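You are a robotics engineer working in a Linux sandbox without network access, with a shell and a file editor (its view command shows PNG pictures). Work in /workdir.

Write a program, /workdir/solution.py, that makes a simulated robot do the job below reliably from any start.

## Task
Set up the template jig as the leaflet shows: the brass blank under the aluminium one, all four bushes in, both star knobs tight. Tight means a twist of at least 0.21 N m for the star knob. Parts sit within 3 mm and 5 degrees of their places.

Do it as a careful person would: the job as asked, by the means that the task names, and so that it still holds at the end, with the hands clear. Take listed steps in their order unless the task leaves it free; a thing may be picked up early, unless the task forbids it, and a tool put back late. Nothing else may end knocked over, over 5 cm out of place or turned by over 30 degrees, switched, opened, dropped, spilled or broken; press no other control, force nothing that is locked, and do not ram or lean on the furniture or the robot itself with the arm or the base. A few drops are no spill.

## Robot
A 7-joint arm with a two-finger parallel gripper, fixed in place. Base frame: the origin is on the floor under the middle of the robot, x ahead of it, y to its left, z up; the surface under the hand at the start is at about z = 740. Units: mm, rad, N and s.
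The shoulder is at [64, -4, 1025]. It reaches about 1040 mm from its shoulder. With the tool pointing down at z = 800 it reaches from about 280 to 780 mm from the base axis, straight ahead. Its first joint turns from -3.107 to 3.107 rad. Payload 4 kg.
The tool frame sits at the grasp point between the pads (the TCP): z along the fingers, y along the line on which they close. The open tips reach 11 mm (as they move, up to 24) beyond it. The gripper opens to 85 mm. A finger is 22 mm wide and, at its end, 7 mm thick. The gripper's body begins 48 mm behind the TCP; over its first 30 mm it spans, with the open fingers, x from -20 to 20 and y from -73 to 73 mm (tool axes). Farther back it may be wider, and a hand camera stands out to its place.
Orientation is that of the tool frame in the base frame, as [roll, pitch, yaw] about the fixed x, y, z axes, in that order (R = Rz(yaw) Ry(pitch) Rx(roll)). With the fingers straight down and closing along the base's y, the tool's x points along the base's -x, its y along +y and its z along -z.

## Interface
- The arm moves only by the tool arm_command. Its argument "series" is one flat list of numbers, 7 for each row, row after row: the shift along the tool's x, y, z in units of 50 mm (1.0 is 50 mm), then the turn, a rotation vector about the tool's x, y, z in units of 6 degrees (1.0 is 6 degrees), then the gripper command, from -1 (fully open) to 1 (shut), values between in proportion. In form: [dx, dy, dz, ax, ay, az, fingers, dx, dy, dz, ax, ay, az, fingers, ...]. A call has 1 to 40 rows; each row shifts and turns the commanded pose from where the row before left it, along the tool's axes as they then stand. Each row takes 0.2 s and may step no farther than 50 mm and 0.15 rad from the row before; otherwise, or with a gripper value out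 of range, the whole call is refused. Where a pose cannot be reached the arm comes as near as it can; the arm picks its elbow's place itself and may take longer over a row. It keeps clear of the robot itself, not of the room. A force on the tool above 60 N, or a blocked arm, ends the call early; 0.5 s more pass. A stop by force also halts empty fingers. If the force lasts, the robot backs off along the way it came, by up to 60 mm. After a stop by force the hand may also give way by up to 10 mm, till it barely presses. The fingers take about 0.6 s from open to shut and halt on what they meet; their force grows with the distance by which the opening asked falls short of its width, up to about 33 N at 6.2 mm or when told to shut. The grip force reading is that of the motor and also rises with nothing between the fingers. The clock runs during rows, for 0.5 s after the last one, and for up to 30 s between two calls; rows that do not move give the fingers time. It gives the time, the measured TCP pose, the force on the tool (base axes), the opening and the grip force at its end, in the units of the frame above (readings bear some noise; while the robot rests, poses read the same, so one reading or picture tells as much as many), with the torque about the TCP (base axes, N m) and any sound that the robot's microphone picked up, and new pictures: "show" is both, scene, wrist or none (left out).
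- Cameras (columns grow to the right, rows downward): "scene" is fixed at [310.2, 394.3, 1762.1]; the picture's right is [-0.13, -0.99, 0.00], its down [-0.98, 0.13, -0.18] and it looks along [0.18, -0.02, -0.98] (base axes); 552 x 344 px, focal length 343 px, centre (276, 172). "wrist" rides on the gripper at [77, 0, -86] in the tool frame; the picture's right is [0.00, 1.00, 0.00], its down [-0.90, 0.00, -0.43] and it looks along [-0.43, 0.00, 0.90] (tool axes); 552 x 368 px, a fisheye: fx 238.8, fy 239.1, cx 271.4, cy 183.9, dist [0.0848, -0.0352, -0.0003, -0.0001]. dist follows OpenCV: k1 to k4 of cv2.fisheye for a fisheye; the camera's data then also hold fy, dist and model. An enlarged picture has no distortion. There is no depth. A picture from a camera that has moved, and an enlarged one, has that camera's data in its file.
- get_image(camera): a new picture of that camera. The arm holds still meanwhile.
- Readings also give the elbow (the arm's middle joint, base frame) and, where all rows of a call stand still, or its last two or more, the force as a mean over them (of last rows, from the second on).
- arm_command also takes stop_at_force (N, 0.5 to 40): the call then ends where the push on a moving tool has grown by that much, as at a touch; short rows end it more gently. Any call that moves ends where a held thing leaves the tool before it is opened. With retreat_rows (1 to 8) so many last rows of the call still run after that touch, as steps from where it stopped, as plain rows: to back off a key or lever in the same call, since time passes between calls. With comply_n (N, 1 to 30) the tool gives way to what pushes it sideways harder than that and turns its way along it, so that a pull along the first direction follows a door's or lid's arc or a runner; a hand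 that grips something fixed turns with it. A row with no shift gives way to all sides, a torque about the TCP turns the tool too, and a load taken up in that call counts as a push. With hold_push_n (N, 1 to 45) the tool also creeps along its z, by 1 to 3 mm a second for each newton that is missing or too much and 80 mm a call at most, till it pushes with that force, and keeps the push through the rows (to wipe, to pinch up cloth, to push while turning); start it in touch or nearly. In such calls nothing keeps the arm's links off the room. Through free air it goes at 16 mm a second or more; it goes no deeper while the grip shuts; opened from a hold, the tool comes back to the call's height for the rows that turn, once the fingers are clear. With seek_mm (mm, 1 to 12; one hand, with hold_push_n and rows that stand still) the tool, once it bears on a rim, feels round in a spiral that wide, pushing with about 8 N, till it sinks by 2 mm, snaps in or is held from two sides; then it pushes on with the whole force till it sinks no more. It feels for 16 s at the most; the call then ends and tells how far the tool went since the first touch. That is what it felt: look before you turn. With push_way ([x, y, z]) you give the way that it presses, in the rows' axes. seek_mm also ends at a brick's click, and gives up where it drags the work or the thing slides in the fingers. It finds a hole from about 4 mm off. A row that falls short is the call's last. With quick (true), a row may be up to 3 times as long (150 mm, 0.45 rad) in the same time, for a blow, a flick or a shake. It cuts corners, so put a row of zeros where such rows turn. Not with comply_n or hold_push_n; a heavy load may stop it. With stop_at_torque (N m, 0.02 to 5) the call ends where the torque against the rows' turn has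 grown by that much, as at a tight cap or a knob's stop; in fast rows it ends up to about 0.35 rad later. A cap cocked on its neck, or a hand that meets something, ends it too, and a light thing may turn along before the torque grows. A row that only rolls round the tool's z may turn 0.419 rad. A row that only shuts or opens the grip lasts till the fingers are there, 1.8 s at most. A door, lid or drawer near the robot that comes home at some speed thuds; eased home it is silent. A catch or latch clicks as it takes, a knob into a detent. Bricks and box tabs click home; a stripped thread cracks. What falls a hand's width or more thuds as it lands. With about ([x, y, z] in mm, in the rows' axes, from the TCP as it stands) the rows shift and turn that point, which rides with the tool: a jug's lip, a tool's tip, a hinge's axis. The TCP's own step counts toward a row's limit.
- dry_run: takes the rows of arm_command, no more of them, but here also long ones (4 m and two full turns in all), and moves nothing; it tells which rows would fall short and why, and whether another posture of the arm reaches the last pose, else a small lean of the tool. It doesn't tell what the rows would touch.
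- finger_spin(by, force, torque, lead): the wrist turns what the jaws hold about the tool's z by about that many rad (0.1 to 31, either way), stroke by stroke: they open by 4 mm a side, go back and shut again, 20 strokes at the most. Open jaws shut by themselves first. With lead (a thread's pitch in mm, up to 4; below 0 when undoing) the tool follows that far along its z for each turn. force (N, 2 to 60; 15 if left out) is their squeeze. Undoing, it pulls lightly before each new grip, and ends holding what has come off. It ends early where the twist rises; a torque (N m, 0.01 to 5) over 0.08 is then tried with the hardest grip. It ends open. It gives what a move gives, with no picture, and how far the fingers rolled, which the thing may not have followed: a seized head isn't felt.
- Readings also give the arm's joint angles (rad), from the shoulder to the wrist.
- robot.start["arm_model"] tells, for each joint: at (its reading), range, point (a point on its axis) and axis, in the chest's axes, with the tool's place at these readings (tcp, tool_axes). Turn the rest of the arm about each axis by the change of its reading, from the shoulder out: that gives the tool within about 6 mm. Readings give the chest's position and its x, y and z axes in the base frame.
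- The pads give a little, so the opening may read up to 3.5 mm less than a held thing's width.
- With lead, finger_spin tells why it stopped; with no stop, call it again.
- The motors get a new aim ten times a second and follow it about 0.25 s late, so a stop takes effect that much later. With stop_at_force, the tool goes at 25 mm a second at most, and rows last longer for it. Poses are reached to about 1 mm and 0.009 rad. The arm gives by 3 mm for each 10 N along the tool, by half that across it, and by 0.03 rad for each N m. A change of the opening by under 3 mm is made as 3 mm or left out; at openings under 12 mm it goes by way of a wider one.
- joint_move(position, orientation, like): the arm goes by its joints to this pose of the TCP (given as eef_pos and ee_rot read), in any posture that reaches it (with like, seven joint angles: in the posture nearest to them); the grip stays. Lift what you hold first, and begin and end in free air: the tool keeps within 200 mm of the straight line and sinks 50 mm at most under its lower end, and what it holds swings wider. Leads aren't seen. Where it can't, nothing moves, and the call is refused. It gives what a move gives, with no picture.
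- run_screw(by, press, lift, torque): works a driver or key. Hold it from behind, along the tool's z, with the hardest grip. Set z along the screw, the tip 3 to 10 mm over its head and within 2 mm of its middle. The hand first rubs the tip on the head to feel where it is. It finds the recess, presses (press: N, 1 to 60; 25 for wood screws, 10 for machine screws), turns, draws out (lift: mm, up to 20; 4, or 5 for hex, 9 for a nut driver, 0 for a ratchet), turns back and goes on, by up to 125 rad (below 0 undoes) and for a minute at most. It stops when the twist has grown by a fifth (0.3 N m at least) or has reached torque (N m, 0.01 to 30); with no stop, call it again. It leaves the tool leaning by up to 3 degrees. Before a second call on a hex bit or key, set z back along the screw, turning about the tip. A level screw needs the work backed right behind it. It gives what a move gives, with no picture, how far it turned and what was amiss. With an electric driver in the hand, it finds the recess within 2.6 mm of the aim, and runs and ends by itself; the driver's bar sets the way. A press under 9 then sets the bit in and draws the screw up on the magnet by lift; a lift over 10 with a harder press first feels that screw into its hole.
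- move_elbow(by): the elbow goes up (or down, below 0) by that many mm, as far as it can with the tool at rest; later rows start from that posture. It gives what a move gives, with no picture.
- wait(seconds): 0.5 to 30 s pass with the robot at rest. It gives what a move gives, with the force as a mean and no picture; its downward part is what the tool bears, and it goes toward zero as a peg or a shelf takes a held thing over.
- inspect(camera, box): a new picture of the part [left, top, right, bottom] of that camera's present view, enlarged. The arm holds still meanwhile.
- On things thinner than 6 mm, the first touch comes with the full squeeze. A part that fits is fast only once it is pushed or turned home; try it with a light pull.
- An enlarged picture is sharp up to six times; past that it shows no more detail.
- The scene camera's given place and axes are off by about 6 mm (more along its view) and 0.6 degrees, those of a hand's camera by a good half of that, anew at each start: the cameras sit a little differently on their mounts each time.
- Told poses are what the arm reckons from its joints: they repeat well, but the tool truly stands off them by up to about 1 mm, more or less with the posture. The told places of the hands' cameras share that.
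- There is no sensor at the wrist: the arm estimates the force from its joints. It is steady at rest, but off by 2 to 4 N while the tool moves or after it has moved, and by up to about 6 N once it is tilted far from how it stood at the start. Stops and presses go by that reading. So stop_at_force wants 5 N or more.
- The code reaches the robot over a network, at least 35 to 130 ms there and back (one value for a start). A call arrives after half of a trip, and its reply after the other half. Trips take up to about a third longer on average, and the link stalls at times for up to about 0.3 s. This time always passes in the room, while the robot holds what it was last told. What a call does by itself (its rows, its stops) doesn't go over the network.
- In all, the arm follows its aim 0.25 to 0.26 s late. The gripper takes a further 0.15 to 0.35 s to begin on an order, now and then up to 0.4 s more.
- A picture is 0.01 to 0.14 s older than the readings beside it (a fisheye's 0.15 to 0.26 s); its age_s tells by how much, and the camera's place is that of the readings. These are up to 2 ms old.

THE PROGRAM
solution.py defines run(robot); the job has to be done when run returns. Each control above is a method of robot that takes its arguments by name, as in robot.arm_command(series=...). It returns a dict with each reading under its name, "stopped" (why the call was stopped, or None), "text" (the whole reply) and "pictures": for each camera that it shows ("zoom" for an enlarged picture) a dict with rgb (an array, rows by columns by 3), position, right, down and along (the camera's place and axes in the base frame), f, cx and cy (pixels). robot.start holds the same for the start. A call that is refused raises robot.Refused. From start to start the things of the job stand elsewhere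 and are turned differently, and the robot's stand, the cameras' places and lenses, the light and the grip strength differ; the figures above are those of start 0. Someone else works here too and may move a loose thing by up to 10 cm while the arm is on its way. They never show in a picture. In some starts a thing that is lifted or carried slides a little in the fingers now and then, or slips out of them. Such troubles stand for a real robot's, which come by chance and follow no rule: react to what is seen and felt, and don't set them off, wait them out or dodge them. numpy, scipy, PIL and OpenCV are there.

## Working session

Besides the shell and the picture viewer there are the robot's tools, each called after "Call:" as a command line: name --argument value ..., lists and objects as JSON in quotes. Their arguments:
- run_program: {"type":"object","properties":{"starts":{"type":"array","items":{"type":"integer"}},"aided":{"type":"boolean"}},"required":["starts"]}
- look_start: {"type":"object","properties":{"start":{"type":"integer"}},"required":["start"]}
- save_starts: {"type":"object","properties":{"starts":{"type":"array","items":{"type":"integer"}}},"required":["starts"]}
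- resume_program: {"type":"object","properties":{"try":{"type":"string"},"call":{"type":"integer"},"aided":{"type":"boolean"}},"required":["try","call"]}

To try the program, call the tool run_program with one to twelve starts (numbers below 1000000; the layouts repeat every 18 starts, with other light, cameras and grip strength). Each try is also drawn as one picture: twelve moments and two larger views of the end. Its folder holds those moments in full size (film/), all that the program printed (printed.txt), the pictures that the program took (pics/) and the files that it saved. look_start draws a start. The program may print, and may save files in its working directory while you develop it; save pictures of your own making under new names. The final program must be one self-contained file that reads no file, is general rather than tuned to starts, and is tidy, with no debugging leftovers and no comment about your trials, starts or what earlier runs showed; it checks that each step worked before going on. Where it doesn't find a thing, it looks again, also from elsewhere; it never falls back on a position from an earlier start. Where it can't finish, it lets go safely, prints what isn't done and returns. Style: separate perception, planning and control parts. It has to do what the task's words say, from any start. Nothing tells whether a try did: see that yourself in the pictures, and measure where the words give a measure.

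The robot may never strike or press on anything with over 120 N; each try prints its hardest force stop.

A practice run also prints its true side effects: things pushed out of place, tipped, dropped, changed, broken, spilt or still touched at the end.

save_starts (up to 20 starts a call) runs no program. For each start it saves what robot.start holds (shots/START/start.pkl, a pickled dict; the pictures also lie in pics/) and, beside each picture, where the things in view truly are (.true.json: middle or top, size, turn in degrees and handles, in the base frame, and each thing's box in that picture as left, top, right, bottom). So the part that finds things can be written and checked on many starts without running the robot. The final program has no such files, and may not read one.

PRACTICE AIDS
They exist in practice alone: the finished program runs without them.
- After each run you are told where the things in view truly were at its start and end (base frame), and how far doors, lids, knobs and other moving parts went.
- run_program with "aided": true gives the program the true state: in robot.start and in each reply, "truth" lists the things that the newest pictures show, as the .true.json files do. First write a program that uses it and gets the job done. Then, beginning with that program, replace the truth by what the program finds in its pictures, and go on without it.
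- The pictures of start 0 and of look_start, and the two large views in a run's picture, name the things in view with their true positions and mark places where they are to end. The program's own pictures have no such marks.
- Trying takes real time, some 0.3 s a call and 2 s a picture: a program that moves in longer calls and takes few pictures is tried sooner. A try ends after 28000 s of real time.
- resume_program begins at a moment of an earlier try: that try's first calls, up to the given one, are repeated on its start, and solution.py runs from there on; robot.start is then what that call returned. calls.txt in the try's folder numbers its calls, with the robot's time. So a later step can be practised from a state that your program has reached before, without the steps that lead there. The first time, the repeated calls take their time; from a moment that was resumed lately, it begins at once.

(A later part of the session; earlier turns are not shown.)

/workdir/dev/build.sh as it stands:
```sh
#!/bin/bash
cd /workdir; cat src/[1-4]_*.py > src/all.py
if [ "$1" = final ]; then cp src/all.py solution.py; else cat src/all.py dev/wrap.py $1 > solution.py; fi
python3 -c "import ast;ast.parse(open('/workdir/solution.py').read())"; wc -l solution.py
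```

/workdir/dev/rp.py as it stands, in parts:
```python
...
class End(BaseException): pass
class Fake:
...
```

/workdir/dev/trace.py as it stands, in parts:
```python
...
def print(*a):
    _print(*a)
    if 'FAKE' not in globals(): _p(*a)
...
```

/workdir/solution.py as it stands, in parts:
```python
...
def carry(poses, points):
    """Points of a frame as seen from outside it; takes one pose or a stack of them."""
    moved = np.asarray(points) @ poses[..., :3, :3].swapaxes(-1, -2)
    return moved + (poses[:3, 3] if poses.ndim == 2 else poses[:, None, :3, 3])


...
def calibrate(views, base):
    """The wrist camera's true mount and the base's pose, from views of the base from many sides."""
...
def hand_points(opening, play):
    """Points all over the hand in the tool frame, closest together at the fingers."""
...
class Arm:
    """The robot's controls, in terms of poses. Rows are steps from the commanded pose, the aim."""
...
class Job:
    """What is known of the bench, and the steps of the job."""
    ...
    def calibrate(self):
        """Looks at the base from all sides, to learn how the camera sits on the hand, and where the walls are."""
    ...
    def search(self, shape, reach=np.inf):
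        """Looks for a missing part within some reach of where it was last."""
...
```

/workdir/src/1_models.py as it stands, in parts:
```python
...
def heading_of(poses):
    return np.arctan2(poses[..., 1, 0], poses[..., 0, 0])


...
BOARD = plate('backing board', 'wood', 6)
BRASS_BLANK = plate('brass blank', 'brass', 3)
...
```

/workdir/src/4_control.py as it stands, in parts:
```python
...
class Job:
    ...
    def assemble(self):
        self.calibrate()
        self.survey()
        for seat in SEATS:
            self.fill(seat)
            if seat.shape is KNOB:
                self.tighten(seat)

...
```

Call:
run_program --starts '[207,212,213,214,215,216,217,218,219,220,221,222]'

```text
start 207: the program ran to its end; ended at 890 s after 295 calls; force stops 0; side effects: none; picture: runs/057_start207/film.png
truly, at the start (base frame, mm): locating pin middle [541.0, 522.0, 766.0], turned -90.0 degrees; locating pin middle [541.0, 478.0, 766.0], turned -90.0 degrees; brown backing board middle [658.0, 190.0, 755.0], turned -90.0 degrees; brass blank middle [486.0, 5.0, 753.0], turned -90.0 degrees; long aluminium blank middle [658.0, 5.0, 753.0], turned -90.0 degrees; red drill template middle [572.0, 5.0, 756.0], turned -90.0 degrees; large drill bush middle [747.0, 530.0, 749.0], turned 143.0 degrees; small drill bush middle [330.0, 91.0, 749.0], turned 133.0 degrees; small drill bush middle [399.0, 255.0, 749.0], turned -77.0 degrees; large drill bush middle [635.0, 332.0, 749.0], turned 8.0 degrees; blue heel spacer middle [680.0, 424.0, 750.0], turned 173.0 degrees; strap clamp middle [434.0, 487.0, 745.0], turned 174.0 degrees; blue heel spacer middle [411.0, 414.0, 750.0], turned 148.0 degrees; strap clamp middle [607.0, 600.0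, 745.0], turned 68.0 degrees; star knob middle [619.0, 427.0, 754.0], turned 121.0 degrees; star knob middle [309.0, 565.0, 754.0], turned 101.0 degrees
truly, at the end (base frame, mm): locating pin middle [501.0, 313.0, 767.0], turned -91.0 degrees; locating pin middle [501.0, 207.0, 767.0], turned -92.0 degrees; brown backing board middle [501.0, 261.0, 759.0], turned -90.0 degrees; brass blank middle [501.0, 260.0, 763.0], turned -90.0 degrees; long aluminium blank middle [501.0, 260.0, 766.0], turned -90.0 degrees; red drill template middle [502.0, 261.0, 772.0], turned -90.0 degrees; large drill bush middle [502.0, 294.0, 777.0], turned -157.0 degrees; small drill bush middle [502.0, 271.0, 777.0], turned 58.0 degrees; small drill bush middle [501.0, 250.0, 777.0], turned -77.0 degrees; large drill bush middle [502.0, 226.0, 777.0], turned 9.0 degrees; blue heel spacer middle [501.0, 387.0, 766.0], turned -157.0 degrees; strap clamp middle [501.0, 160.0, 781.0], turned -90.0 degrees; strap clamp middle [501.0, 360.0, 781.0], turned 90.0 degrees; star knob middle [501.0, 160.0, 801.0], turned 49.0 degrees; star knob middle [501.0, 360.0, 801.0], turned 39.0 degrees; brass thumb nut middle [569.0, -130.0, 746.0], turned 0.0 degrees
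The jig is set up and both knobs are tight.
calls 296 real 703 cpu 57

start 212: the program ran to its end; ended at 943 s after 295 calls; force stops 0; side effects: none; picture: runs/057_start212/film.png
truly, at the start (base frame, mm): locating pin middle [522.0, -541.0, 766.0], turned 180.0 degrees; locating pin middle [478.0, -541.0, 766.0], turned 180.0 degrees; brown backing board middle [190.0, -658.0, 755.0], turned 180.0 degrees; brass blank middle [5.0, -486.0, 753.0], turned 180.0 degrees; long aluminium blank middle [5.0, -658.0, 753.0], turned 180.0 degrees; red drill template middle [5.0, -572.0, 756.0], turned 180.0 degrees; large drill bush middle [234.0, -368.0, 749.0], turned 17.0 degrees; small drill bush middle [195.0, -592.0, 749.0], turned -94.0 degrees; small drill bush middle [231.0, -555.0, 749.0], turned 109.0 degrees; large drill bush middle [242.0, -414.0, 749.0], turned -121.0 degrees; blue heel spacer middle [144.0, -412.0, 750.0], turned -60.0 degrees; strap clamp middle [331.0, -622.0, 745.0], turned 57.0 degrees; blue heel spacer middle [374.0, -327.0, 750.0], turned 93.0 degrees; strap clamp middle [435.0, -692.0, 745.0], turned -127.0 degrees; star knob middle [581.0, -703.0, 754.0], turned 91.0 degrees; star knob middle [509.0, -364.0, 754.0], turned -50.0 degrees
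truly, at the end (base frame, mm): locating pin middle [313.0, -500.0, 767.0], turned 173.0 degrees; locating pin middle [207.0, -501.0, 767.0], turned -157.0 degrees; brown backing board middle [260.0, -501.0, 759.0], turned 180.0 degrees; brass blank middle [261.0, -501.0, 763.0], turned -180.0 degrees; long aluminium blank middle [261.0, -500.0, 766.0], turned -180.0 degrees; red drill template middle [260.0, -500.0, 772.0], turned -180.0 degrees; large drill bush middle [294.0, -500.0, 777.0], turned 17.0 degrees; small drill bush middle [271.0, -500.0, 777.0], turned -92.0 degrees; small drill bush middle [249.0, -500.0, 777.0], turned 108.0 degrees; large drill bush middle [226.0, -500.0, 777.0], turned -121.0 degrees; strap clamp middle [160.0, -501.0, 781.0], turned 180.0 degrees; blue heel spacer middle [385.0, -501.0, 766.0], turned 97.0 degrees; strap clamp middle [360.0, -502.0, 781.0], turned 1.0 degrees; star knob middle [360.0, -501.0, 801.0], turned 59.0 degrees; star knob middle [160.0, -501.0, 801.0], turned -100.0 degrees; brass thumb nut middle [-130.0, -569.0, 746.0], turned -90.0 degrees
The jig is set up and both knobs are tight.
calls 296 real 798 cpu 76

start 213: the program ran to its end; ended at 913 s after 313 calls; force stops 0; side effects: none; picture: runs/057_start213/film.png
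truly, at the start (base frame, mm): locating pin middle [522.0, -541.0, 766.0], turned 180.0 degrees; locating pin middle [478.0, -541.0, 766.0], turned 180.0 degrees; brown backing board middle [190.0, -658.0, 755.0], turned 180.0 degrees; brass blank middle [5.0, -486.0, 753.0], turned 180.0 degrees; long aluminium blank middle [5.0, -661.0, 753.0], turned -178.0 degrees; red drill template middle [5.0, -572.0, 756.0], turned 180.0 degrees; large drill bush middle [532.0, -398.0, 749.0], turned -58.0 degrees; small drill bush middle [180.0, -586.0, 749.0], turned -101.0 degrees; small drill bush middle [157.0, -446.0, 749.0], turned 107.0 degrees; large drill bush middle [287.0, -401.0, 749.0], turned 58.0 degrees; blue heel spacer middle [321.0, -609.0, 750.0], turned -34.0 degrees; strap clamp middle [408.0, -673.0, 745.0], turned -128.0 degrees; blue heel spacer middle [231.0, -398.0, 750.0], turned -120.0 degrees; strap clamp middle [330.0, -366.0, 745.0], turned 94.0 degrees; star knob middle [572.0, -486.0, 754.0], turned -144.0 degrees; star knob middle [556.0, -646.0, 754.0], turned -143.0 degrees
truly, at the end (base frame, mm): locating pin middle [313.0, -501.0, 767.0], turned 180.0 degrees; locating pin middle [207.0, -501.0, 767.0], turned -180.0 degrees; brass blank middle [260.0, -500.0, 763.0], turned -180.0 degrees; long aluminium blank middle [260.0, -500.0, 766.0], turned -180.0 degrees; red drill template middle [260.0, -500.0, 772.0], turned -180.0 degrees; large drill bush middle [294.0, -500.0, 777.0], turned -43.0 degrees; small drill bush middle [271.0, -500.0, 777.0], turned -102.0 degrees; small drill bush middle [249.0, -500.0, 777.0], turned 107.0 degrees; large drill bush middle [226.0, -500.0, 777.0], turned 58.0 degrees; blue heel spacer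 middle [386.0, -501.0, 766.0], turned -34.0 degrees; strap clamp middle [360.0, -502.0, 781.0], turned 0.0 degrees; strap clamp middle [160.0, -502.0, 781.0], turned -180.0 degrees; star knob middle [160.0, -501.0, 801.0], turned -162.0 degrees; star knob middle [360.0, -501.0, 801.0], turned -164.0 degrees; brass thumb nut middle [-130.0, -569.0, 746.0], turned -90.0 degrees
The jig is set up and both knobs are tight.
calls 314 real 726 cpu 55

start 214: the program ran to its end; ended at 963 s after 307 calls; force stops 0; side effects: none; picture: runs/057_start214/film.png
truly, at the start (base frame, mm): locating pin middle [541.0, 522.0, 766.0], turned -90.0 degrees; locating pin middle [541.0, 478.0, 766.0], turned -90.0 degrees; brown backing board middle [658.0, 190.0, 755.0], turned -90.0 degrees; brass blank middle [486.0, 5.0, 753.0], turned -90.0 degrees; long aluminium blank middle [658.0, 5.0, 753.0], turned -90.0 degrees; red drill template middle [572.0, 5.0, 756.0], turned -90.0 degrees; large drill bush middle [343.0, 496.0, 749.0], turned 140.0 degrees; small drill bush middle [339.0, 407.0, 749.0], turned 116.0 degrees; small drill bush middle [372.0, 171.0, 749.0], turned 98.0 degrees; large drill bush middle [643.0, 448.0, 749.0], turned 4.0 degrees; blue heel spacer middle [409.0, 313.0, 750.0], turned 155.0 degrees; strap clamp middle [714.0, 518.0, 745.0], turned -172.0 degrees; blue heel spacer middle [424.0, 255.0, 750.0], turned -146.0 degrees; strap clamp middle [546.0, 589.0, 745.0], turned -150.0 degrees; star knob middle [437.0, 178.0, 754.0], turned -79.0 degrees; star knob middle [634.0, 347.0, 754.0], turned 72.0 degrees
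truly, at the end (base frame, mm): locating pin middle [501.0, 313.0, 767.0], turned -91.0 degrees; locating pin middle [501.0, 207.0, 767.0], turned -93.0 degrees; brown backing board middle [501.0, 260.0, 759.0], turned -90.0 degrees; brass blank middle [502.0, 260.0, 763.0], turned -90.0 degrees; long aluminium blank middle [501.0, 260.0, 766.0], turned -90.0 degrees; red drill template middle [501.0, 261.0, 772.0], turned -90.0 degrees; large drill bush middle [501.0, 295.0, 777.0], turned 139.0 degrees; small drill bush middle [501.0, 272.0, 777.0], turned 116.0 degrees; small drill bush middle [502.0, 250.0, 777.0], turned 102.0 degrees; large drill bush middle [501.0, 227.0, 777.0], turned -73.0 degrees; blue heel spacer middle [501.0, 386.0, 766.0], turned 156.0 degrees; strap clamp middle [501.0, 359.0, 781.0], turned 90.0 degrees; strap clamp middle [501.0, 161.0, 781.0], turned -90.0 degrees; star knob middle [501.0, 160.0, 801.0], turned -129.0 degrees; star knob middle [501.0, 360.0, 801.0], turned 45.0 degrees; template jig leaflet middle [840.0, 179.0, 873.0], turned -90.0 degrees
Trying again: the backing board slipped out of the fingers.
The jig is set up and both knobs are tight.
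calls 308 real 796 cpu 99

start 215: the program ran to its end; ended at 890 s after 291 calls; force stops 0; side effects: none; picture: runs/057_start215/film.png
truly, at the start (base frame, mm): locating pin middle [522.0, -541.0, 766.0], turned 180.0 degrees; locating pin middle [478.0, -541.0, 766.0], turned 180.0 degrees; brown backing board middle [190.0, -658.0, 755.0], turned 180.0 degrees; brass blank middle [5.0, -486.0, 753.0], turned 180.0 degrees; long aluminium blank middle [5.0, -658.0, 753.0], turned 180.0 degrees; red drill template middle [5.0, -572.0, 756.0], turned 180.0 degrees; large drill bush middle [142.0, -592.0, 749.0], turned 5.0 degrees; small drill bush middle [89.0, -718.0, 749.0], turned 113.0 degrees; small drill bush middle [544.0, -432.0, 749.0], turned 145.0 degrees; large drill bush middle [327.0, -712.0, 749.0], turned 171.0 degrees; blue heel spacer middle [312.0, -407.0, 750.0], turned 34.0 degrees; strap clamp middle [457.0, -693.0, 745.0], turned -26.0 degrees; blue heel spacer middle [501.0, -427.0, 750.0], turned -77.0 degrees; strap clamp middle [348.0, -635.0, 745.0], turned -61.0 degrees; star knob middle [220.0, -585.0, 754.0], turned -159.0 degrees; star knob middle [591.0, -683.0, 754.0], turned 32.0 degrees
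truly, at the end (base frame, mm): locating pin middle [313.0, -502.0, 767.0], turned -180.0 degrees; locating pin middle [207.0, -502.0, 767.0], turned 179.0 degrees; brown backing board middle [260.0, -501.0, 759.0], turned 180.0 degrees; brass blank middle [260.0, -502.0, 763.0], turned 180.0 degrees; long aluminium blank middle [260.0, -502.0, 766.0], turned 180.0 degrees; red drill template middle [261.0, -502.0, 772.0], turned 180.0 degrees; large drill bush middle [227.0, -502.0, 777.0], turned 36.0 degrees; small drill bush middle [250.0, -502.0, 777.0], turned 117.0 degrees; small drill bush middle [272.0, -502.0, 777.0], turned -157.0 degrees; large drill bush middle [295.0, -502.0, 777.0], turned -133.0 degrees; strap clamp middle [360.0, -502.0, 781.0], turned 0.0 degrees; blue heel spacer middle [386.0, -501.0, 766.0], turned -78.0 degrees; strap clamp middle [160.0, -502.0, 781.0], turned 180.0 degrees; star knob middle [160.0, -501.0, 801.0], turned 138.0 degrees; star knob middle [360.0, -501.0, 801.0], turned 19.0 degrees; brass thumb nut middle [-130.0, -569.0, 746.0], turned -90.0 degrees
The jig is set up and both knobs are tight.
calls 292 real 711 cpu 53

start 216: the program ran to its end; ended at 930 s after 312 calls; force stops 0; side effects: none; picture: runs/057_start216/film.png
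truly, at the start (base frame, mm): locating pin middle [541.0, 522.0, 766.0], turned -90.0 degrees; locating pin middle [541.0, 478.0, 766.0], turned -90.0 degrees; brown backing board middle [658.0, 190.0, 755.0], turned -90.0 degrees; brass blank middle [486.0, 5.0, 753.0], turned -90.0 degrees; long aluminium blank middle [658.0, 5.0, 753.0], turned -90.0 degrees; red drill template middle [572.0, 5.0, 756.0], turned -90.0 degrees; large drill bush middle [587.0, 370.0, 749.0], turned 58.0 degrees; small drill bush middle [576.0, 164.0, 749.0], turned -75.0 degrees; small drill bush middle [381.0, 234.0, 749.0], turned -55.0 degrees; large drill bush middle [463.0, 453.0, 749.0], turned -131.0 degrees; blue heel spacer middle [513.0, 561.0, 750.0], turned -80.0 degrees; strap clamp middle [305.0, 448.0, 745.0], turned 88.0 degrees; blue heel spacer middle [418.0, 529.0, 750.0], turned 122.0 degrees; strap clamp middle [641.0, 273.0, 745.0], turned 98.0 degrees; star knob middle [646.0, 403.0, 754.0], turned -127.0 degrees; star knob middle [334.0, 301.0, 754.0], turned -38.0 degrees
truly, at the end (base frame, mm): locating pin middle [501.0, 313.0, 766.0], turned -91.0 degrees; locating pin middle [501.0, 207.0, 767.0], turned -90.0 degrees; brown backing board middle [501.0, 260.0, 759.0], turned -90.0 degrees; brass blank middle [501.0, 261.0, 763.0], turned -90.0 degrees; long aluminium blank middle [501.0, 260.0, 766.0], turned -90.0 degrees; red drill template middle [501.0, 260.0, 772.0], turned -90.0 degrees; large drill bush middle [501.0, 227.0, 777.0], turned 58.0 degrees; small drill bush middle [501.0, 272.0, 777.0], turned -15.0 degrees; small drill bush middle [501.0, 249.0, 777.0], turned -53.0 degrees; large drill bush middle [501.0, 295.0, 777.0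], turned -133.0 degrees; blue heel spacer middle [501.0, 386.0, 766.0], turned 84.0 degrees; strap clamp middle [502.0, 360.0, 781.0], turned 90.0 degrees; strap clamp middle [501.0, 161.0, 781.0], turned -90.0 degrees; star knob middle [501.0, 360.0, 801.0], turned 163.0 degrees; star knob middle [501.0, 160.0, 801.0], turned -72.0 degrees; brass thumb nut middle [569.0, -130.0, 746.0], turned 0.0 degrees
Trying again: the fingers did not close on the strap clamp.
Trying again: the strap clamp does not lie as it was seen.
The jig is set up and both knobs are tight.
calls 313 real 780 cpu 82

start 217: the program ran to its end; ended at 895 s after 298 calls; force stops 0; side effects: none; picture: runs/057_start217/film.png
truly, at the start (base frame, mm): locating pin middle [522.0, -541.0, 766.0], turned 180.0 degrees; locating pin middle [478.0, -541.0, 766.0], turned 180.0 degrees; brown backing board middle [190.0, -658.0, 755.0], turned 180.0 degrees; brass blank middle [5.0, -486.0, 753.0], turned 180.0 degrees; long aluminium blank middle [5.0, -658.0, 753.0], turned 180.0 degrees; red drill template middle [5.0, -572.0, 756.0], turned 180.0 degrees; large drill bush middle [583.0, -511.0, 749.0], turned 15.0 degrees; small drill bush middle [155.0, -383.0, 749.0], turned 108.0 degrees; small drill bush middle [210.0, -380.0, 749.0], turned -7.0 degrees; large drill bush middle [502.0, -589.0, 749.0], turned 89.0 degrees; blue heel spacer middle [539.0, -447.0, 750.0], turned 172.0 degrees; strap clamp middle [465.0, -427.0, 745.0], turned -114.0 degrees; blue heel spacer middle [387.0, -397.0, 750.0], turned 39.0 degrees; strap clamp middle [274.0, -401.0, 745.0], turned 35.0 degrees; star knob middle [178.0, -594.0, 754.0], turned 70.0 degrees; star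 knob middle [302.0, -670.0, 754.0], turned 81.0 degrees
truly, at the end (base frame, mm): locating pin middle [313.0, -502.0, 767.0], turned 177.0 degrees; locating pin middle [207.0, -502.0, 767.0], turned 176.0 degrees; brown backing board middle [260.0, -501.0, 759.0], turned 180.0 degrees; brass blank middle [261.0, -502.0, 763.0], turned 180.0 degrees; long aluminium blank middle [260.0, -502.0, 766.0], turned 180.0 degrees; red drill template middle [260.0, -502.0, 772.0], turned 180.0 degrees; large drill bush middle [294.0, -502.0, 777.0], turned 179.0 degrees; small drill bush middle [272.0, -503.0, 777.0], turned 107.0 degrees; small drill bush middle [249.0, -503.0, 777.0], turned -6.0 degrees; large drill bush middle [227.0, -503.0, 777.0], turned 150.0 degrees; blue heel spacer middle [386.0, -501.0, 766.0], turned -142.0 degrees; strap clamp middle [360.0, -502.0, 781.0], turned 0.0 degrees; blue heel spacer middle [135.0, -501.0, 766.0], turned 39.0 degrees; strap clamp middle [160.0, -501.0, 781.0], turned -180.0 degrees; star knob middle [160.0, -501.0, 801.0], turned 18.0 degrees; star knob middle [360.0, -501.0, 801.0], turned 13.0 degrees
The jig is set up and both knobs are tight.
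calls 299 real 763 cpu 49

start 218: the program ran to its end; ended at 887 s after 300 calls; force stops 0; side effects: none; picture: runs/057_start218/film.png
truly, at the start (base frame, mm): locating pin middle [522.0, -491.0, 766.0], turned 180.0 degrees; locating pin middle [478.0, -491.0, 766.0], turned 180.0 degrees; brown backing board middle [190.0, -608.0, 755.0], turned -180.0 degrees; brass blank middle [5.0, -436.0, 753.0], turned -180.0 degrees; long aluminium blank middle [5.0, -608.0, 753.0], turned -180.0 degrees; red drill template middle [5.0, -522.0, 756.0], turned -180.0 degrees; large drill bush middle [383.0, -361.0, 749.0], turned -144.0 degrees; small drill bush middle [548.0, -650.0, 749.0], turned -147.0 degrees; small drill bush middle [318.0, -631.0, 749.0], turned -99.0 degrees; large drill bush middle [591.0, -500.0, 749.0], turned 167.0 degrees; blue heel spacer middle [578.0, -583.0, 750.0], turned 73.0 degrees; strap clamp middle [393.0, -649.0, 745.0], turned -19.0 degrees; blue heel spacer middle [586.0, -355.0, 750.0], turned 159.0 degrees; strap clamp middle [494.0, -579.0, 745.0], turned 27.0 degrees; star knob middle [263.0, -312.0, 754.0], turned 43.0 degrees; star knob middle [390.0, -253.0, 754.0], turned 48.0 degrees
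truly, at the end (base frame, mm): locating pin middle [313.0, -451.0, 767.0], turned -180.0 degrees; locating pin middle [207.0, -451.0, 767.0], turned 179.0 degrees; brown backing board middle [260.0, -452.0, 759.0], turned -180.0 degrees; long aluminium blank middle [260.0, -452.0, 766.0], turned -180.0 degrees; red drill template middle [260.0, -452.0, 772.0], turned -180.0 degrees; large drill bush middle [226.0, -451.0, 777.0], turned -143.0 degrees; small drill bush middle [272.0, -452.0, 777.0], turned -103.0 degrees; small drill bush middle [250.0, -452.0, 777.0], turned -96.0 degrees; large drill bush middle [295.0, -451.0, 777.0], turned 152.0 degrees; blue heel spacer middle [386.0, -451.0, 766.0], turned 118.0 degrees; strap clamp middle [160.0, -451.0, 781.0], turned 180.0 degrees; strap clamp middle [360.0, -451.0, 781.0], turned 0.0 degrees; star knob middle [160.0, -451.0, 801.0], turned 9.0 degrees; star knob middle [360.0, -451.0, 801.0], turned 17.0 degrees; brass thumb nut middle [-130.0, -519.0, 746.0], turned -90.0 degrees; template jig leaflet middle [292.0, -818.0, 873.0], turned 178.0 degrees
The jig is set up and both knobs are tight.
calls 301 real 688 cpu 57

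start 219: the program ran to its end; ended at 1089 s after 350 calls; force stops 0; side effects: none; picture: runs/057_start219/film.png
truly, at the start (base frame, mm): brown backing board middle [240.0, -608.0, 755.0], turned 180.0 degrees; brass blank middle [55.0, -439.0, 753.0], turned 179.0 degrees; long aluminium blank middle [55.0, -608.0, 753.0], turned 180.0 degrees; red drill template middle [55.0, -522.0, 756.0], turned 180.0 degrees; large drill bush middle [450.0, -645.0, 749.0], turned 89.0 degrees; small drill bush middle [275.0, -366.0, 749.0], turned -122.0 degrees; small drill bush middle [211.0, -319.0, 749.0], turned 25.0 degrees; large drill bush middle [455.0, -558.0, 749.0], turned 4.0 degrees; blue heel spacer middle [639.0, -501.0, 750.0], turned 22.0 degrees; strap clamp middle [373.0, -609.0, 745.0], turned 168.0 degrees; blue heel spacer middle [528.0, -529.0, 750.0], turned -3.0 degrees; strap clamp middle [385.0, -344.0, 745.0], turned 166.0 degrees; star knob middle [333.0, -506.0, 754.0], turned 75.0 degrees; star knob middle [589.0, -277.0, 754.0], turned 40.0 degrees
truly, at the end (base frame, mm): locating pin middle [363.0, -452.0, 767.0], turned -180.0 degrees; locating pin middle [257.0, -451.0, 767.0], turned 178.0 degrees; brown backing board middle [310.0, -452.0, 759.0], turned 0.0 degrees; brass blank middle [310.0, -452.0, 763.0], turned 180.0 degrees; long aluminium blank middle [310.0, -452.0, 766.0], turned 180.0 degrees; red drill template middle [310.0, -452.0, 772.0], turned 180.0 degrees; large drill bush middle [344.0, -452.0, 777.0], turned 134.0 degrees; small drill bush middle [299.0, -451.0, 777.0], turned -133.0 degrees; small drill bush middle [321.0, -452.0, 777.0], turned 47.0 degrees; large drill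 bush middle [276.0, -452.0, 777.0], turned 13.0 degrees; blue heel spacer middle [435.0, -451.0, 766.0], turned 7.0 degrees; strap clamp middle [410.0, -452.0, 781.0], turned 0.0 degrees; strap clamp middle [210.0, -451.0, 781.0], turned -180.0 degrees; star knob middle [210.0, -451.0, 801.0], turned 19.0 degrees; star knob middle [410.0, -451.0, 801.0], turned 16.0 degrees; brass thumb nut middle [-80.0, -519.0, 746.0], turned -90.0 degrees
Trying again: the backing board slipped out of the fingers.
Trying again: the fingers did not close on the small bush.
Trying again: the small bush does not lie as it was seen.
The jig is set up and both knobs are tight.
calls 351 real 900 cpu 119

start 220: the program ran to its end; ended at 868 s after 284 calls; force stops 0; side effects: none; picture: runs/057_start220/film.png
truly, at the start (base frame, mm): locating pin middle [541.0, 522.0, 766.0], turned -90.0 degrees; locating pin middle [541.0, 478.0, 766.0], turned -90.0 degrees; brown backing board middle [658.0, 190.0, 755.0], turned -90.0 degrees; brass blank middle [486.0, 5.0, 753.0], turned -90.0 degrees; long aluminium blank middle [658.0, 5.0, 753.0], turned -90.0 degrees; red drill template middle [572.0, 5.0, 756.0], turned -90.0 degrees; large drill bush middle [627.0, 495.0, 749.0], turned 40.0 degrees; small drill bush middle [404.0, 306.0, 749.0], turned 70.0 degrees; small drill bush middle [355.0, 349.0, 749.0], turned 30.0 degrees; large drill bush middle [632.0, 422.0, 749.0], turned -75.0 degrees; blue heel spacer middle [629.0, 306.0, 750.0], turned 173.0 degrees; strap clamp middle [386.0, 442.0, 745.0], turned -170.0 degrees; blue heel spacer middle [675.0, 548.0, 750.0], turned -149.0 degrees; strap clamp middle [451.0, 553.0, 745.0], turned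 -43.0 degrees; star knob middle [538.0, 590.0, 754.0], turned 100.0 degrees; star knob middle [375.0, 516.0, 754.0], turned 62.0 degrees
truly, at the end (base frame, mm): locating pin middle [501.0, 313.0, 767.0], turned -92.0 degrees; locating pin middle [501.0, 207.0, 767.0], turned -90.0 degrees; brown backing board middle [501.0, 260.0, 759.0], turned -90.0 degrees; brass blank middle [501.0, 260.0, 763.0], turned -90.0 degrees; long aluminium blank middle [501.0, 260.0, 766.0], turned -90.0 degrees; red drill template middle [500.0, 261.0, 772.0], turned -90.0 degrees; large drill bush middle [500.0, 294.0, 777.0], turned 85.0 degrees; small drill bush middle [501.0, 250.0, 777.0], turned 70.0 degrees; small drill bush middle [501.0, 272.0, 777.0], turned 31.0 degrees; large drill bush middle [501.0, 226.0, 777.0], turned -75.0 degrees; strap clamp middle [501.0, 160.0, 781.0], turned -90.0 degrees; blue heel spacer middle [502.0, 386.0, 766.0], turned -103.0 degrees; strap clamp middle [502.0, 360.0, 781.0], turned 90.0 degrees; star knob middle [501.0, 360.0, 801.0], turned 103.0 degrees; star knob middle [501.0, 160.0, 801.0], turned -12.0 degrees; brass thumb nut middle [569.0, -130.0, 746.0], turned 0.0 degrees
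The jig is set up and both knobs are tight.
calls 285 real 652 cpu 50

start 221: the program ran to its end; ended at 956 s after 308 calls; force stops 0; side effects: none; picture: runs/057_start221/film.png
truly, at the start (base frame, mm): locating pin middle [541.0, 522.0, 766.0], turned -90.0 degrees; locating pin middle [541.0, 478.0, 766.0], turned -90.0 degrees; brown backing board middle [658.0, 190.0, 755.0], turned -90.0 degrees; brass blank middle [486.0, 5.0, 753.0], turned -90.0 degrees; long aluminium blank middle [658.0, 5.0, 753.0], turned -90.0 degrees; red drill template middle [572.0, 5.0, 756.0], turned -90.0 degrees; large drill bush middle [418.0, 397.0, 749.0], turned -110.0 degrees; small drill bush middle [590.0, 425.0, 749.0], turned 21.0 degrees; small drill bush middle [605.0, 363.0, 749.0], turned -14.0 degrees; large drill bush middle [321.0, 542.0, 749.0], turned -10.0 degrees; blue heel spacer middle [410.0, 173.0, 750.0], turned 2.0 degrees; strap clamp middle [656.0, 339.0, 745.0], turned -109.0 degrees; blue heel spacer middle [637.0, 493.0, 750.0], turned 76.0 degrees; strap clamp middle [709.0, 559.0, 745.0], turned 116.0 degrees; star knob middle [591.0, 518.0, 754.0], turned -91.0 degrees; star knob middle [391.0, 495.0, 754.0], turned -155.0 degrees
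truly, at the end (base frame, mm): locating pin middle [500.0, 313.0, 767.0], turned -92.0 degrees; locating pin middle [501.0, 207.0, 767.0], turned -91.0 degrees; brown backing board middle [500.0, 260.0, 759.0], turned -90.0 degrees; brass blank middle [501.0, 260.0, 763.0], turned -90.0 degrees; long aluminium blank middle [500.0, 260.0, 766.0], turned -90.0 degrees; red drill template middle [501.0, 260.0, 772.0], turned -90.0 degrees; large drill bush middle [501.0, 226.0, 777.0], turned -109.0 degrees; small drill bush middle [500.0, 271.0, 777.0], turned 20.0 degrees; small drill bush middle [500.0, 249.0, 777.0], turned -14.0 degrees; large drill bush middle [500.0, 295.0, 777.0], turned 36.0 degrees; strap clamp middle [502.0, 161.0, 781.0], turned -90.0 degrees; blue heel spacer middle [501.0, 386.0, 766.0], turned 137.0 degrees; strap clamp middle [502.0, 359.0, 781.0], turned 90.0 degrees; star knob middle [501.0, 360.0, 801.0], turned -140.0 degrees; star knob middle [501.0, 160.0, 801.0], turned 168.0 degrees; template jig leaflet middle [843.0, 171.0, 873.0], turned -79.0 degrees
The jig is set up and both knobs are tight.
calls 309 real 792 cpu 93

start 222: the program ran to its end; ended at 893 s after 297 calls; force stops 0; side effects: none; picture: runs/057_start222/film.png
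truly, at the start (base frame, mm): locating pin middle [572.0, -541.0, 766.0], turned 180.0 degrees; locating pin middle [528.0, -541.0, 766.0], turned 180.0 degrees; brown backing board middle [240.0, -658.0, 755.0], turned 180.0 degrees; brass blank middle [55.0, -486.0, 753.0], turned 180.0 degrees; long aluminium blank middle [55.0, -658.0, 753.0], turned 180.0 degrees; red drill template middle [55.0, -572.0, 756.0], turned 180.0 degrees; large drill bush middle [335.0, -327.0, 749.0], turned 180.0 degrees; small drill bush middle [188.0, -272.0, 749.0], turned 140.0 degrees; small drill bush middle [253.0, -421.0, 749.0], turned -49.0 degrees; large drill bush middle [436.0, -399.0, 749.0], turned 83.0 degrees; blue heel spacer middle [479.0, -685.0, 750.0], turned 141.0 degrees; strap clamp middle [279.0, -583.0, 745.0], turned -50.0 degrees; blue heel spacer middle [380.0, -631.0, 750.0], turned -102.0 degrees; strap clamp middle [485.0, -597.0, 745.0], turned -131.0 degrees; star knob middle [406.0, -314.0, 754.0], turned -142.0 degrees; star knob middle [573.0, -426.0, 754.0], turned -131.0 degrees
truly, at the end (base frame, mm): locating pin middle [363.0, -501.0, 767.0], turned -180.0 degrees; locating pin middle [257.0, -501.0, 767.0], turned 179.0 degrees; brown backing board middle [310.0, -501.0, 759.0], turned 180.0 degrees; brass blank middle [310.0, -501.0, 763.0], turned -180.0 degrees; long aluminium blank middle [310.0, -502.0, 766.0], turned -180.0 degrees; red drill template middle [310.0, -502.0, 772.0], turned -180.0 degrees; large drill bush middle [344.0, -502.0, 777.0], turned 179.0 degrees; small drill bush middle [321.0, -501.0, 777.0], turned 80.0 degrees; small drill bush middle [299.0, -502.0, 777.0], turned -48.0 degrees; large drill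 bush middle [276.0, -501.0, 777.0], turned 82.0 degrees; blue heel spacer middle [436.0, -501.0, 766.0], turned 171.0 degrees; strap clamp middle [210.0, -502.0, 781.0], turned -180.0 degrees; strap clamp middle [410.0, -501.0, 781.0], turned 0.0 degrees; star knob middle [210.0, -501.0, 801.0], turned -152.0 degrees; star knob middle [410.0, -501.0, 801.0], turned -164.0 degrees; brass thumb nut middle [-80.0, -569.0, 746.0], turned -90.0 degrees
The jig is set up and both knobs are tight.
calls 298 real 679 cpu 54
```

```bash
cd /workdir; grep -h TWIN runs/057_*/trace.txt; python3 - <<'E'
import re,glob
d=[]
for f in glob.glob('/workdir/runs/057_*/trace.txt'):
    for l in open(f):
        m=re.search(r'(\d\.\d\d) twin (\d\.\d\d)',l)
        if m: d.append((round(float(m[2])-float(m[1]),2),f[14:26],l[:40].strip()))
print(len(d),sorted(d)[-5:])
E
grep -A8 "board slipped" runs/057_start219/trace.txt | cut -c1-170
cat > /tmp/low.py <<'E'
exec(open('/workdir/dev/rp.py').read())
F=Fake('057_start207'); job=Job(F); lows=[]
_f=Arm.follow
def follow(s,poses,*a,**k):
    poses=list(poses)
    if poses: lows.append(min(carry(p,hand_points(85,0))[:,2].min() for p in poses)-740)
    return _f(s,poses,*a,**k)
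Arm.follow=follow
job.calibrate(); print(np.round(lows))
E
python3 /tmp/low.py
cat src/[1-4]_*.py > solution.py; cat >> solution.py <<'E'
_run=run
def run(robot):
    robot.start={**robot.start,**robot.get_image(camera='wrist')}
    _run(robot)
E
cat dev/wrap.py dev/trace.py >> solution.py; cat dev/wrap.py; sed -n 18,22p runs/056_start207/calls.txt
```

```text
200 [(-0.12, '057_start216', '#225 PICK strap clamp at [304.61 447.41'), (-0.12, '057_start218', '#212 PICK strap clamp at [ 393.88 -648.4'), (-0.12, '057_start218', '#229 PICK strap clamp at [ 493.84 -579.0'), (-0.11, '057_start221', '#226 PICK strap clamp at [709.45 558.4'), (-0.1, '057_start220', '#218 PICK strap clamp at [450.69 552.35')]
#71 Trying again: the backing board slipped out of the fingers.
#77   examine backing board [ 309. -450.  759.] h1 -> none 0.00
#79   overlook [ 292. -490.  750.] True
#85   examine backing board [ 290. -546.  751.] h0 -> [ 276.46 -546.45  749.19] 0.79 tilt 14.0
#85   searched backing board 
#87 PICK backing board at [ 276.3  -546.67  749.21] tilt 14.0 cost 6.6 lean 14.0/0.0 play 3.0 short 0.0  sight 0.80
#89   lower 40.4 stopped in row 12: the force on the tool changed b F [-0.7, 1.9, 2.3]
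#93   hand 0.62 off [ 0.36  0.13 -0.46] [-0.  0.  0.] guide 0.16 [0. 0.]
#95   down [ 0.47 -0.58  0.48] of 39.0 F [0.0, 2.0, 5.4] 
[277. 233. 162. 114.  84.  52.  53.  96.]


# ---------------------------------------------------------------- dev wrapper (not in the final file)
import pickle as _pk, time as _time, traceback as _tb
np.set_printoptions(precision=2, suppress=True, linewidth=200)
_run = run
class _Rec:
    def __init__(s, robot):
        s.r = robot; s.start = robot.start; s.Refused = robot.Refused; s.log = [('start', {}, dict(robot.start))]
    def __getattr__(s, name):
        f = getattr(s.r, name)
        def call(**kw):
            try: out = f(**kw)
            except s.r.Refused as e:
                s.log.append((name, kw, {'refused': str(e)})); raise
            s.log.append((name, kw, dict(out))); return out
        return call
def run(robot):
    global REC
    REC = rec = _Rec(robot); t0 = _time.time(); c0 = _time.process_time()
    try: _run(rec)
    except Exception: print(_tb.format_exc()[-900:])
    finally:
        _pk.dump(rec.log, open('log.pkl', 'wb'))
        print('calls', len(rec.log), 'real', round(_time.time() - t0), 'cpu', round(_time.process_time() - c0))
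18 41.8 s arm_command
19 41.8 s inspect
20 45.7 s arm_command
21 45.7 s inspect
22 51.0 s arm_command
```

```bash
cd /workdir; cat src/[1-4]_*.py > solution.py; cat >> solution.py <<'E'
_run0=run
def run(robot):
    robot.start={**robot.start,**robot.get_image(camera='wrist')}
    _run0(robot)
E
cat dev/wrap.py dev/trace.py >> solution.py
```

```text
(no output)
```

Call:
resume_program --try "056_start207" --call 22

```text
start 207: the program ran to its end; ended at 1005 s after 331 calls; force stops 0; side effects: none; picture: runs/058_start207/film.png
truly, at the start (base frame, mm): locating pin middle [541.0, 522.0, 766.0], turned -90.0 degrees; locating pin middle [541.0, 478.0, 766.0], turned -90.0 degrees; brown backing board middle [658.0, 190.0, 755.0], turned -90.0 degrees; brass blank middle [486.0, 5.0, 753.0], turned -90.0 degrees; long aluminium blank middle [658.0, 5.0, 753.0], turned -90.0 degrees; red drill template middle [572.0, 5.0, 756.0], turned -90.0 degrees; large drill bush middle [747.0, 530.0, 749.0], turned 143.0 degrees; small drill bush middle [330.0, 91.0, 749.0], turned 133.0 degrees; small drill bush middle [399.0, 255.0, 749.0], turned -77.0 degrees; large drill bush middle [635.0, 332.0, 749.0], turned 8.0 degrees; blue heel spacer middle [680.0, 424.0, 750.0], turned 173.0 degrees; strap clamp middle [434.0, 487.0, 745.0], turned 174.0 degrees; blue heel spacer middle [411.0, 414.0, 750.0], turned 148.0 degrees; strap clamp middle [607.0, 600.0, 745.0], turned 68.0 degrees; star knob middle [619.0, 427.0, 754.0], turned 121.0 degrees; star knob middle [309.0, 565.0, 754.0], turned 101.0 degrees
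truly, at the end (base frame, mm): locating pin middle [501.0, 313.0, 767.0], turned -91.0 degrees; locating pin middle [501.0, 207.0, 767.0], turned -91.0 degrees; brown backing board middle [501.0, 260.0, 759.0], turned -90.0 degrees; brass blank middle [501.0, 261.0, 763.0], turned -90.0 degrees; long aluminium blank middle [501.0, 261.0, 766.0], turned -90.0 degrees; red drill template middle [501.0, 261.0, 772.0], turned -90.0 degrees; large drill bush middle [501.0, 294.0, 777.0], turned -158.0 degrees; small drill bush middle [501.0, 249.0, 777.0], turned 132.0 degrees; small drill bush middle [501.0, 271.0, 777.0], turned -176.0 degrees; large drill bush middle [501.0, 227.0, 777.0], turned 9.0 degrees; blue heel spacer middle [501.0, 387.0, 766.0], turned -157.0 degrees; strap clamp middle [501.0, 161.0, 781.0], turned -90.0 degrees; strap clamp middle [501.0, 360.0, 781.0], turned 90.0 degrees; star knob middle [501.0, 160.0, 801.0], turned 43.0 degrees; star knob middle [501.0, 360.0, 801.0], turned 41.0 degrees; brass thumb nut middle [569.0, -130.0, 746.0], turned 0.0 degrees
Trying again: the small bush does not lie as it was seen.
The jig is set up and both knobs are tight.
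calls 332 real 606 cpu 79
```

```bash
cd /workdir; grep -n -i "small bush\|TWIN s" runs/058_start207/trace.txt | cut -c1-170; cat > /tmp/turn.py <<'E'
import sys
exec(open('/workdir/dev/rp.py').read())
F=Fake('057_start219'); job=Job(F)
_p=Job.pick
def pick(s,p,t):
    if p.shape is BOARD: print(F.i,'part heading',np.degrees(heading_of(p.pose)).round(),'start',np.degrees(heading_of(t.start)).round(),'goal',np.degrees(heading_of(t.goal)).round(),'cost',round(t.cost,1),t.start[2,2].round(2),t.goal[2,2].round(2))
    if p.shape is BRASS_BLANK: raise End()
    _p(s,p,t)
Job.pick=pick
try: job.assemble()
except End as e: print(e)
E
python3 /tmp/turn.py
```

```text
27:#121   TWIN small bush 0.64 twin 0.73
28:#121   miss small bush [423. 342. 749.] 0.73
29:#121 Trying again: the small bush does not lie as it was seen.
31:#129   examine small bush [424. 338. 749.] h1 -> [424.12 337.79 748.93] 0.77 tilt 180.0
32:#129   searched small bush 
33:#131 PICK small bush at [423.63 338.34 748.99] tilt 180.0 cost 10.4 lean 48.0/42.0 play 6.0 short 4.6 ASIDE sight 0.79 twin 0.60
37:#145 PICK small bush at [329.29  90.66 748.64] tilt 0.0 cost 2.3 lean 12.0/12.0 play 6.0 short 2.4  sight 0.84 twin 0.40
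41:#161 PICK small bush at [332.88 444.12 747.75] tilt 90.0 cost 8.7 lean 54.0/36.0 play 6.0 short 0.6 ASIDE sight 0.82 twin 0.47
45:#175 PICK small bush at [341.84 371.33 748.75] tilt 0.0 cost 0.9 lean 0.0/0.0 play 6.0 short 2.3  sight 0.87 twin 0.47
66 part heading -0.0 start -0.0 goal -0.0 cost 1.0 1.0 1.0
Trying again: the backing board slipped out of the fingers.
87 part heading 166.0 start -14.0 goal 180.0 cost 6.6 0.97 1.0
```

```bash
cd /workdir; dev/build.sh final; cp solution.py dev/vers/059_final.py; awk 'length>120' solution.py | wc -l; tail -12 solution.py
```

```text
1955 solution.py
0
        return ([f'{seat.shape.name} not in place' for seat in SEATS if seat not in self.seated]
                + ['star knob not tight' for seat in SEATS if seat.shape is KNOB and seat not in self.tight])


def run(robot):
    job = Job(robot)
    try:
        job.assemble()
    except (Unfinished, Setback, robot.Refused) as trouble:
        print(f'Stopping: {trouble}.')
    job.withdraw()
    print('Not done: ' + '; '.join(job.undone()) if job.undone() else 'The jig is set up and both knobs are tight.')
```

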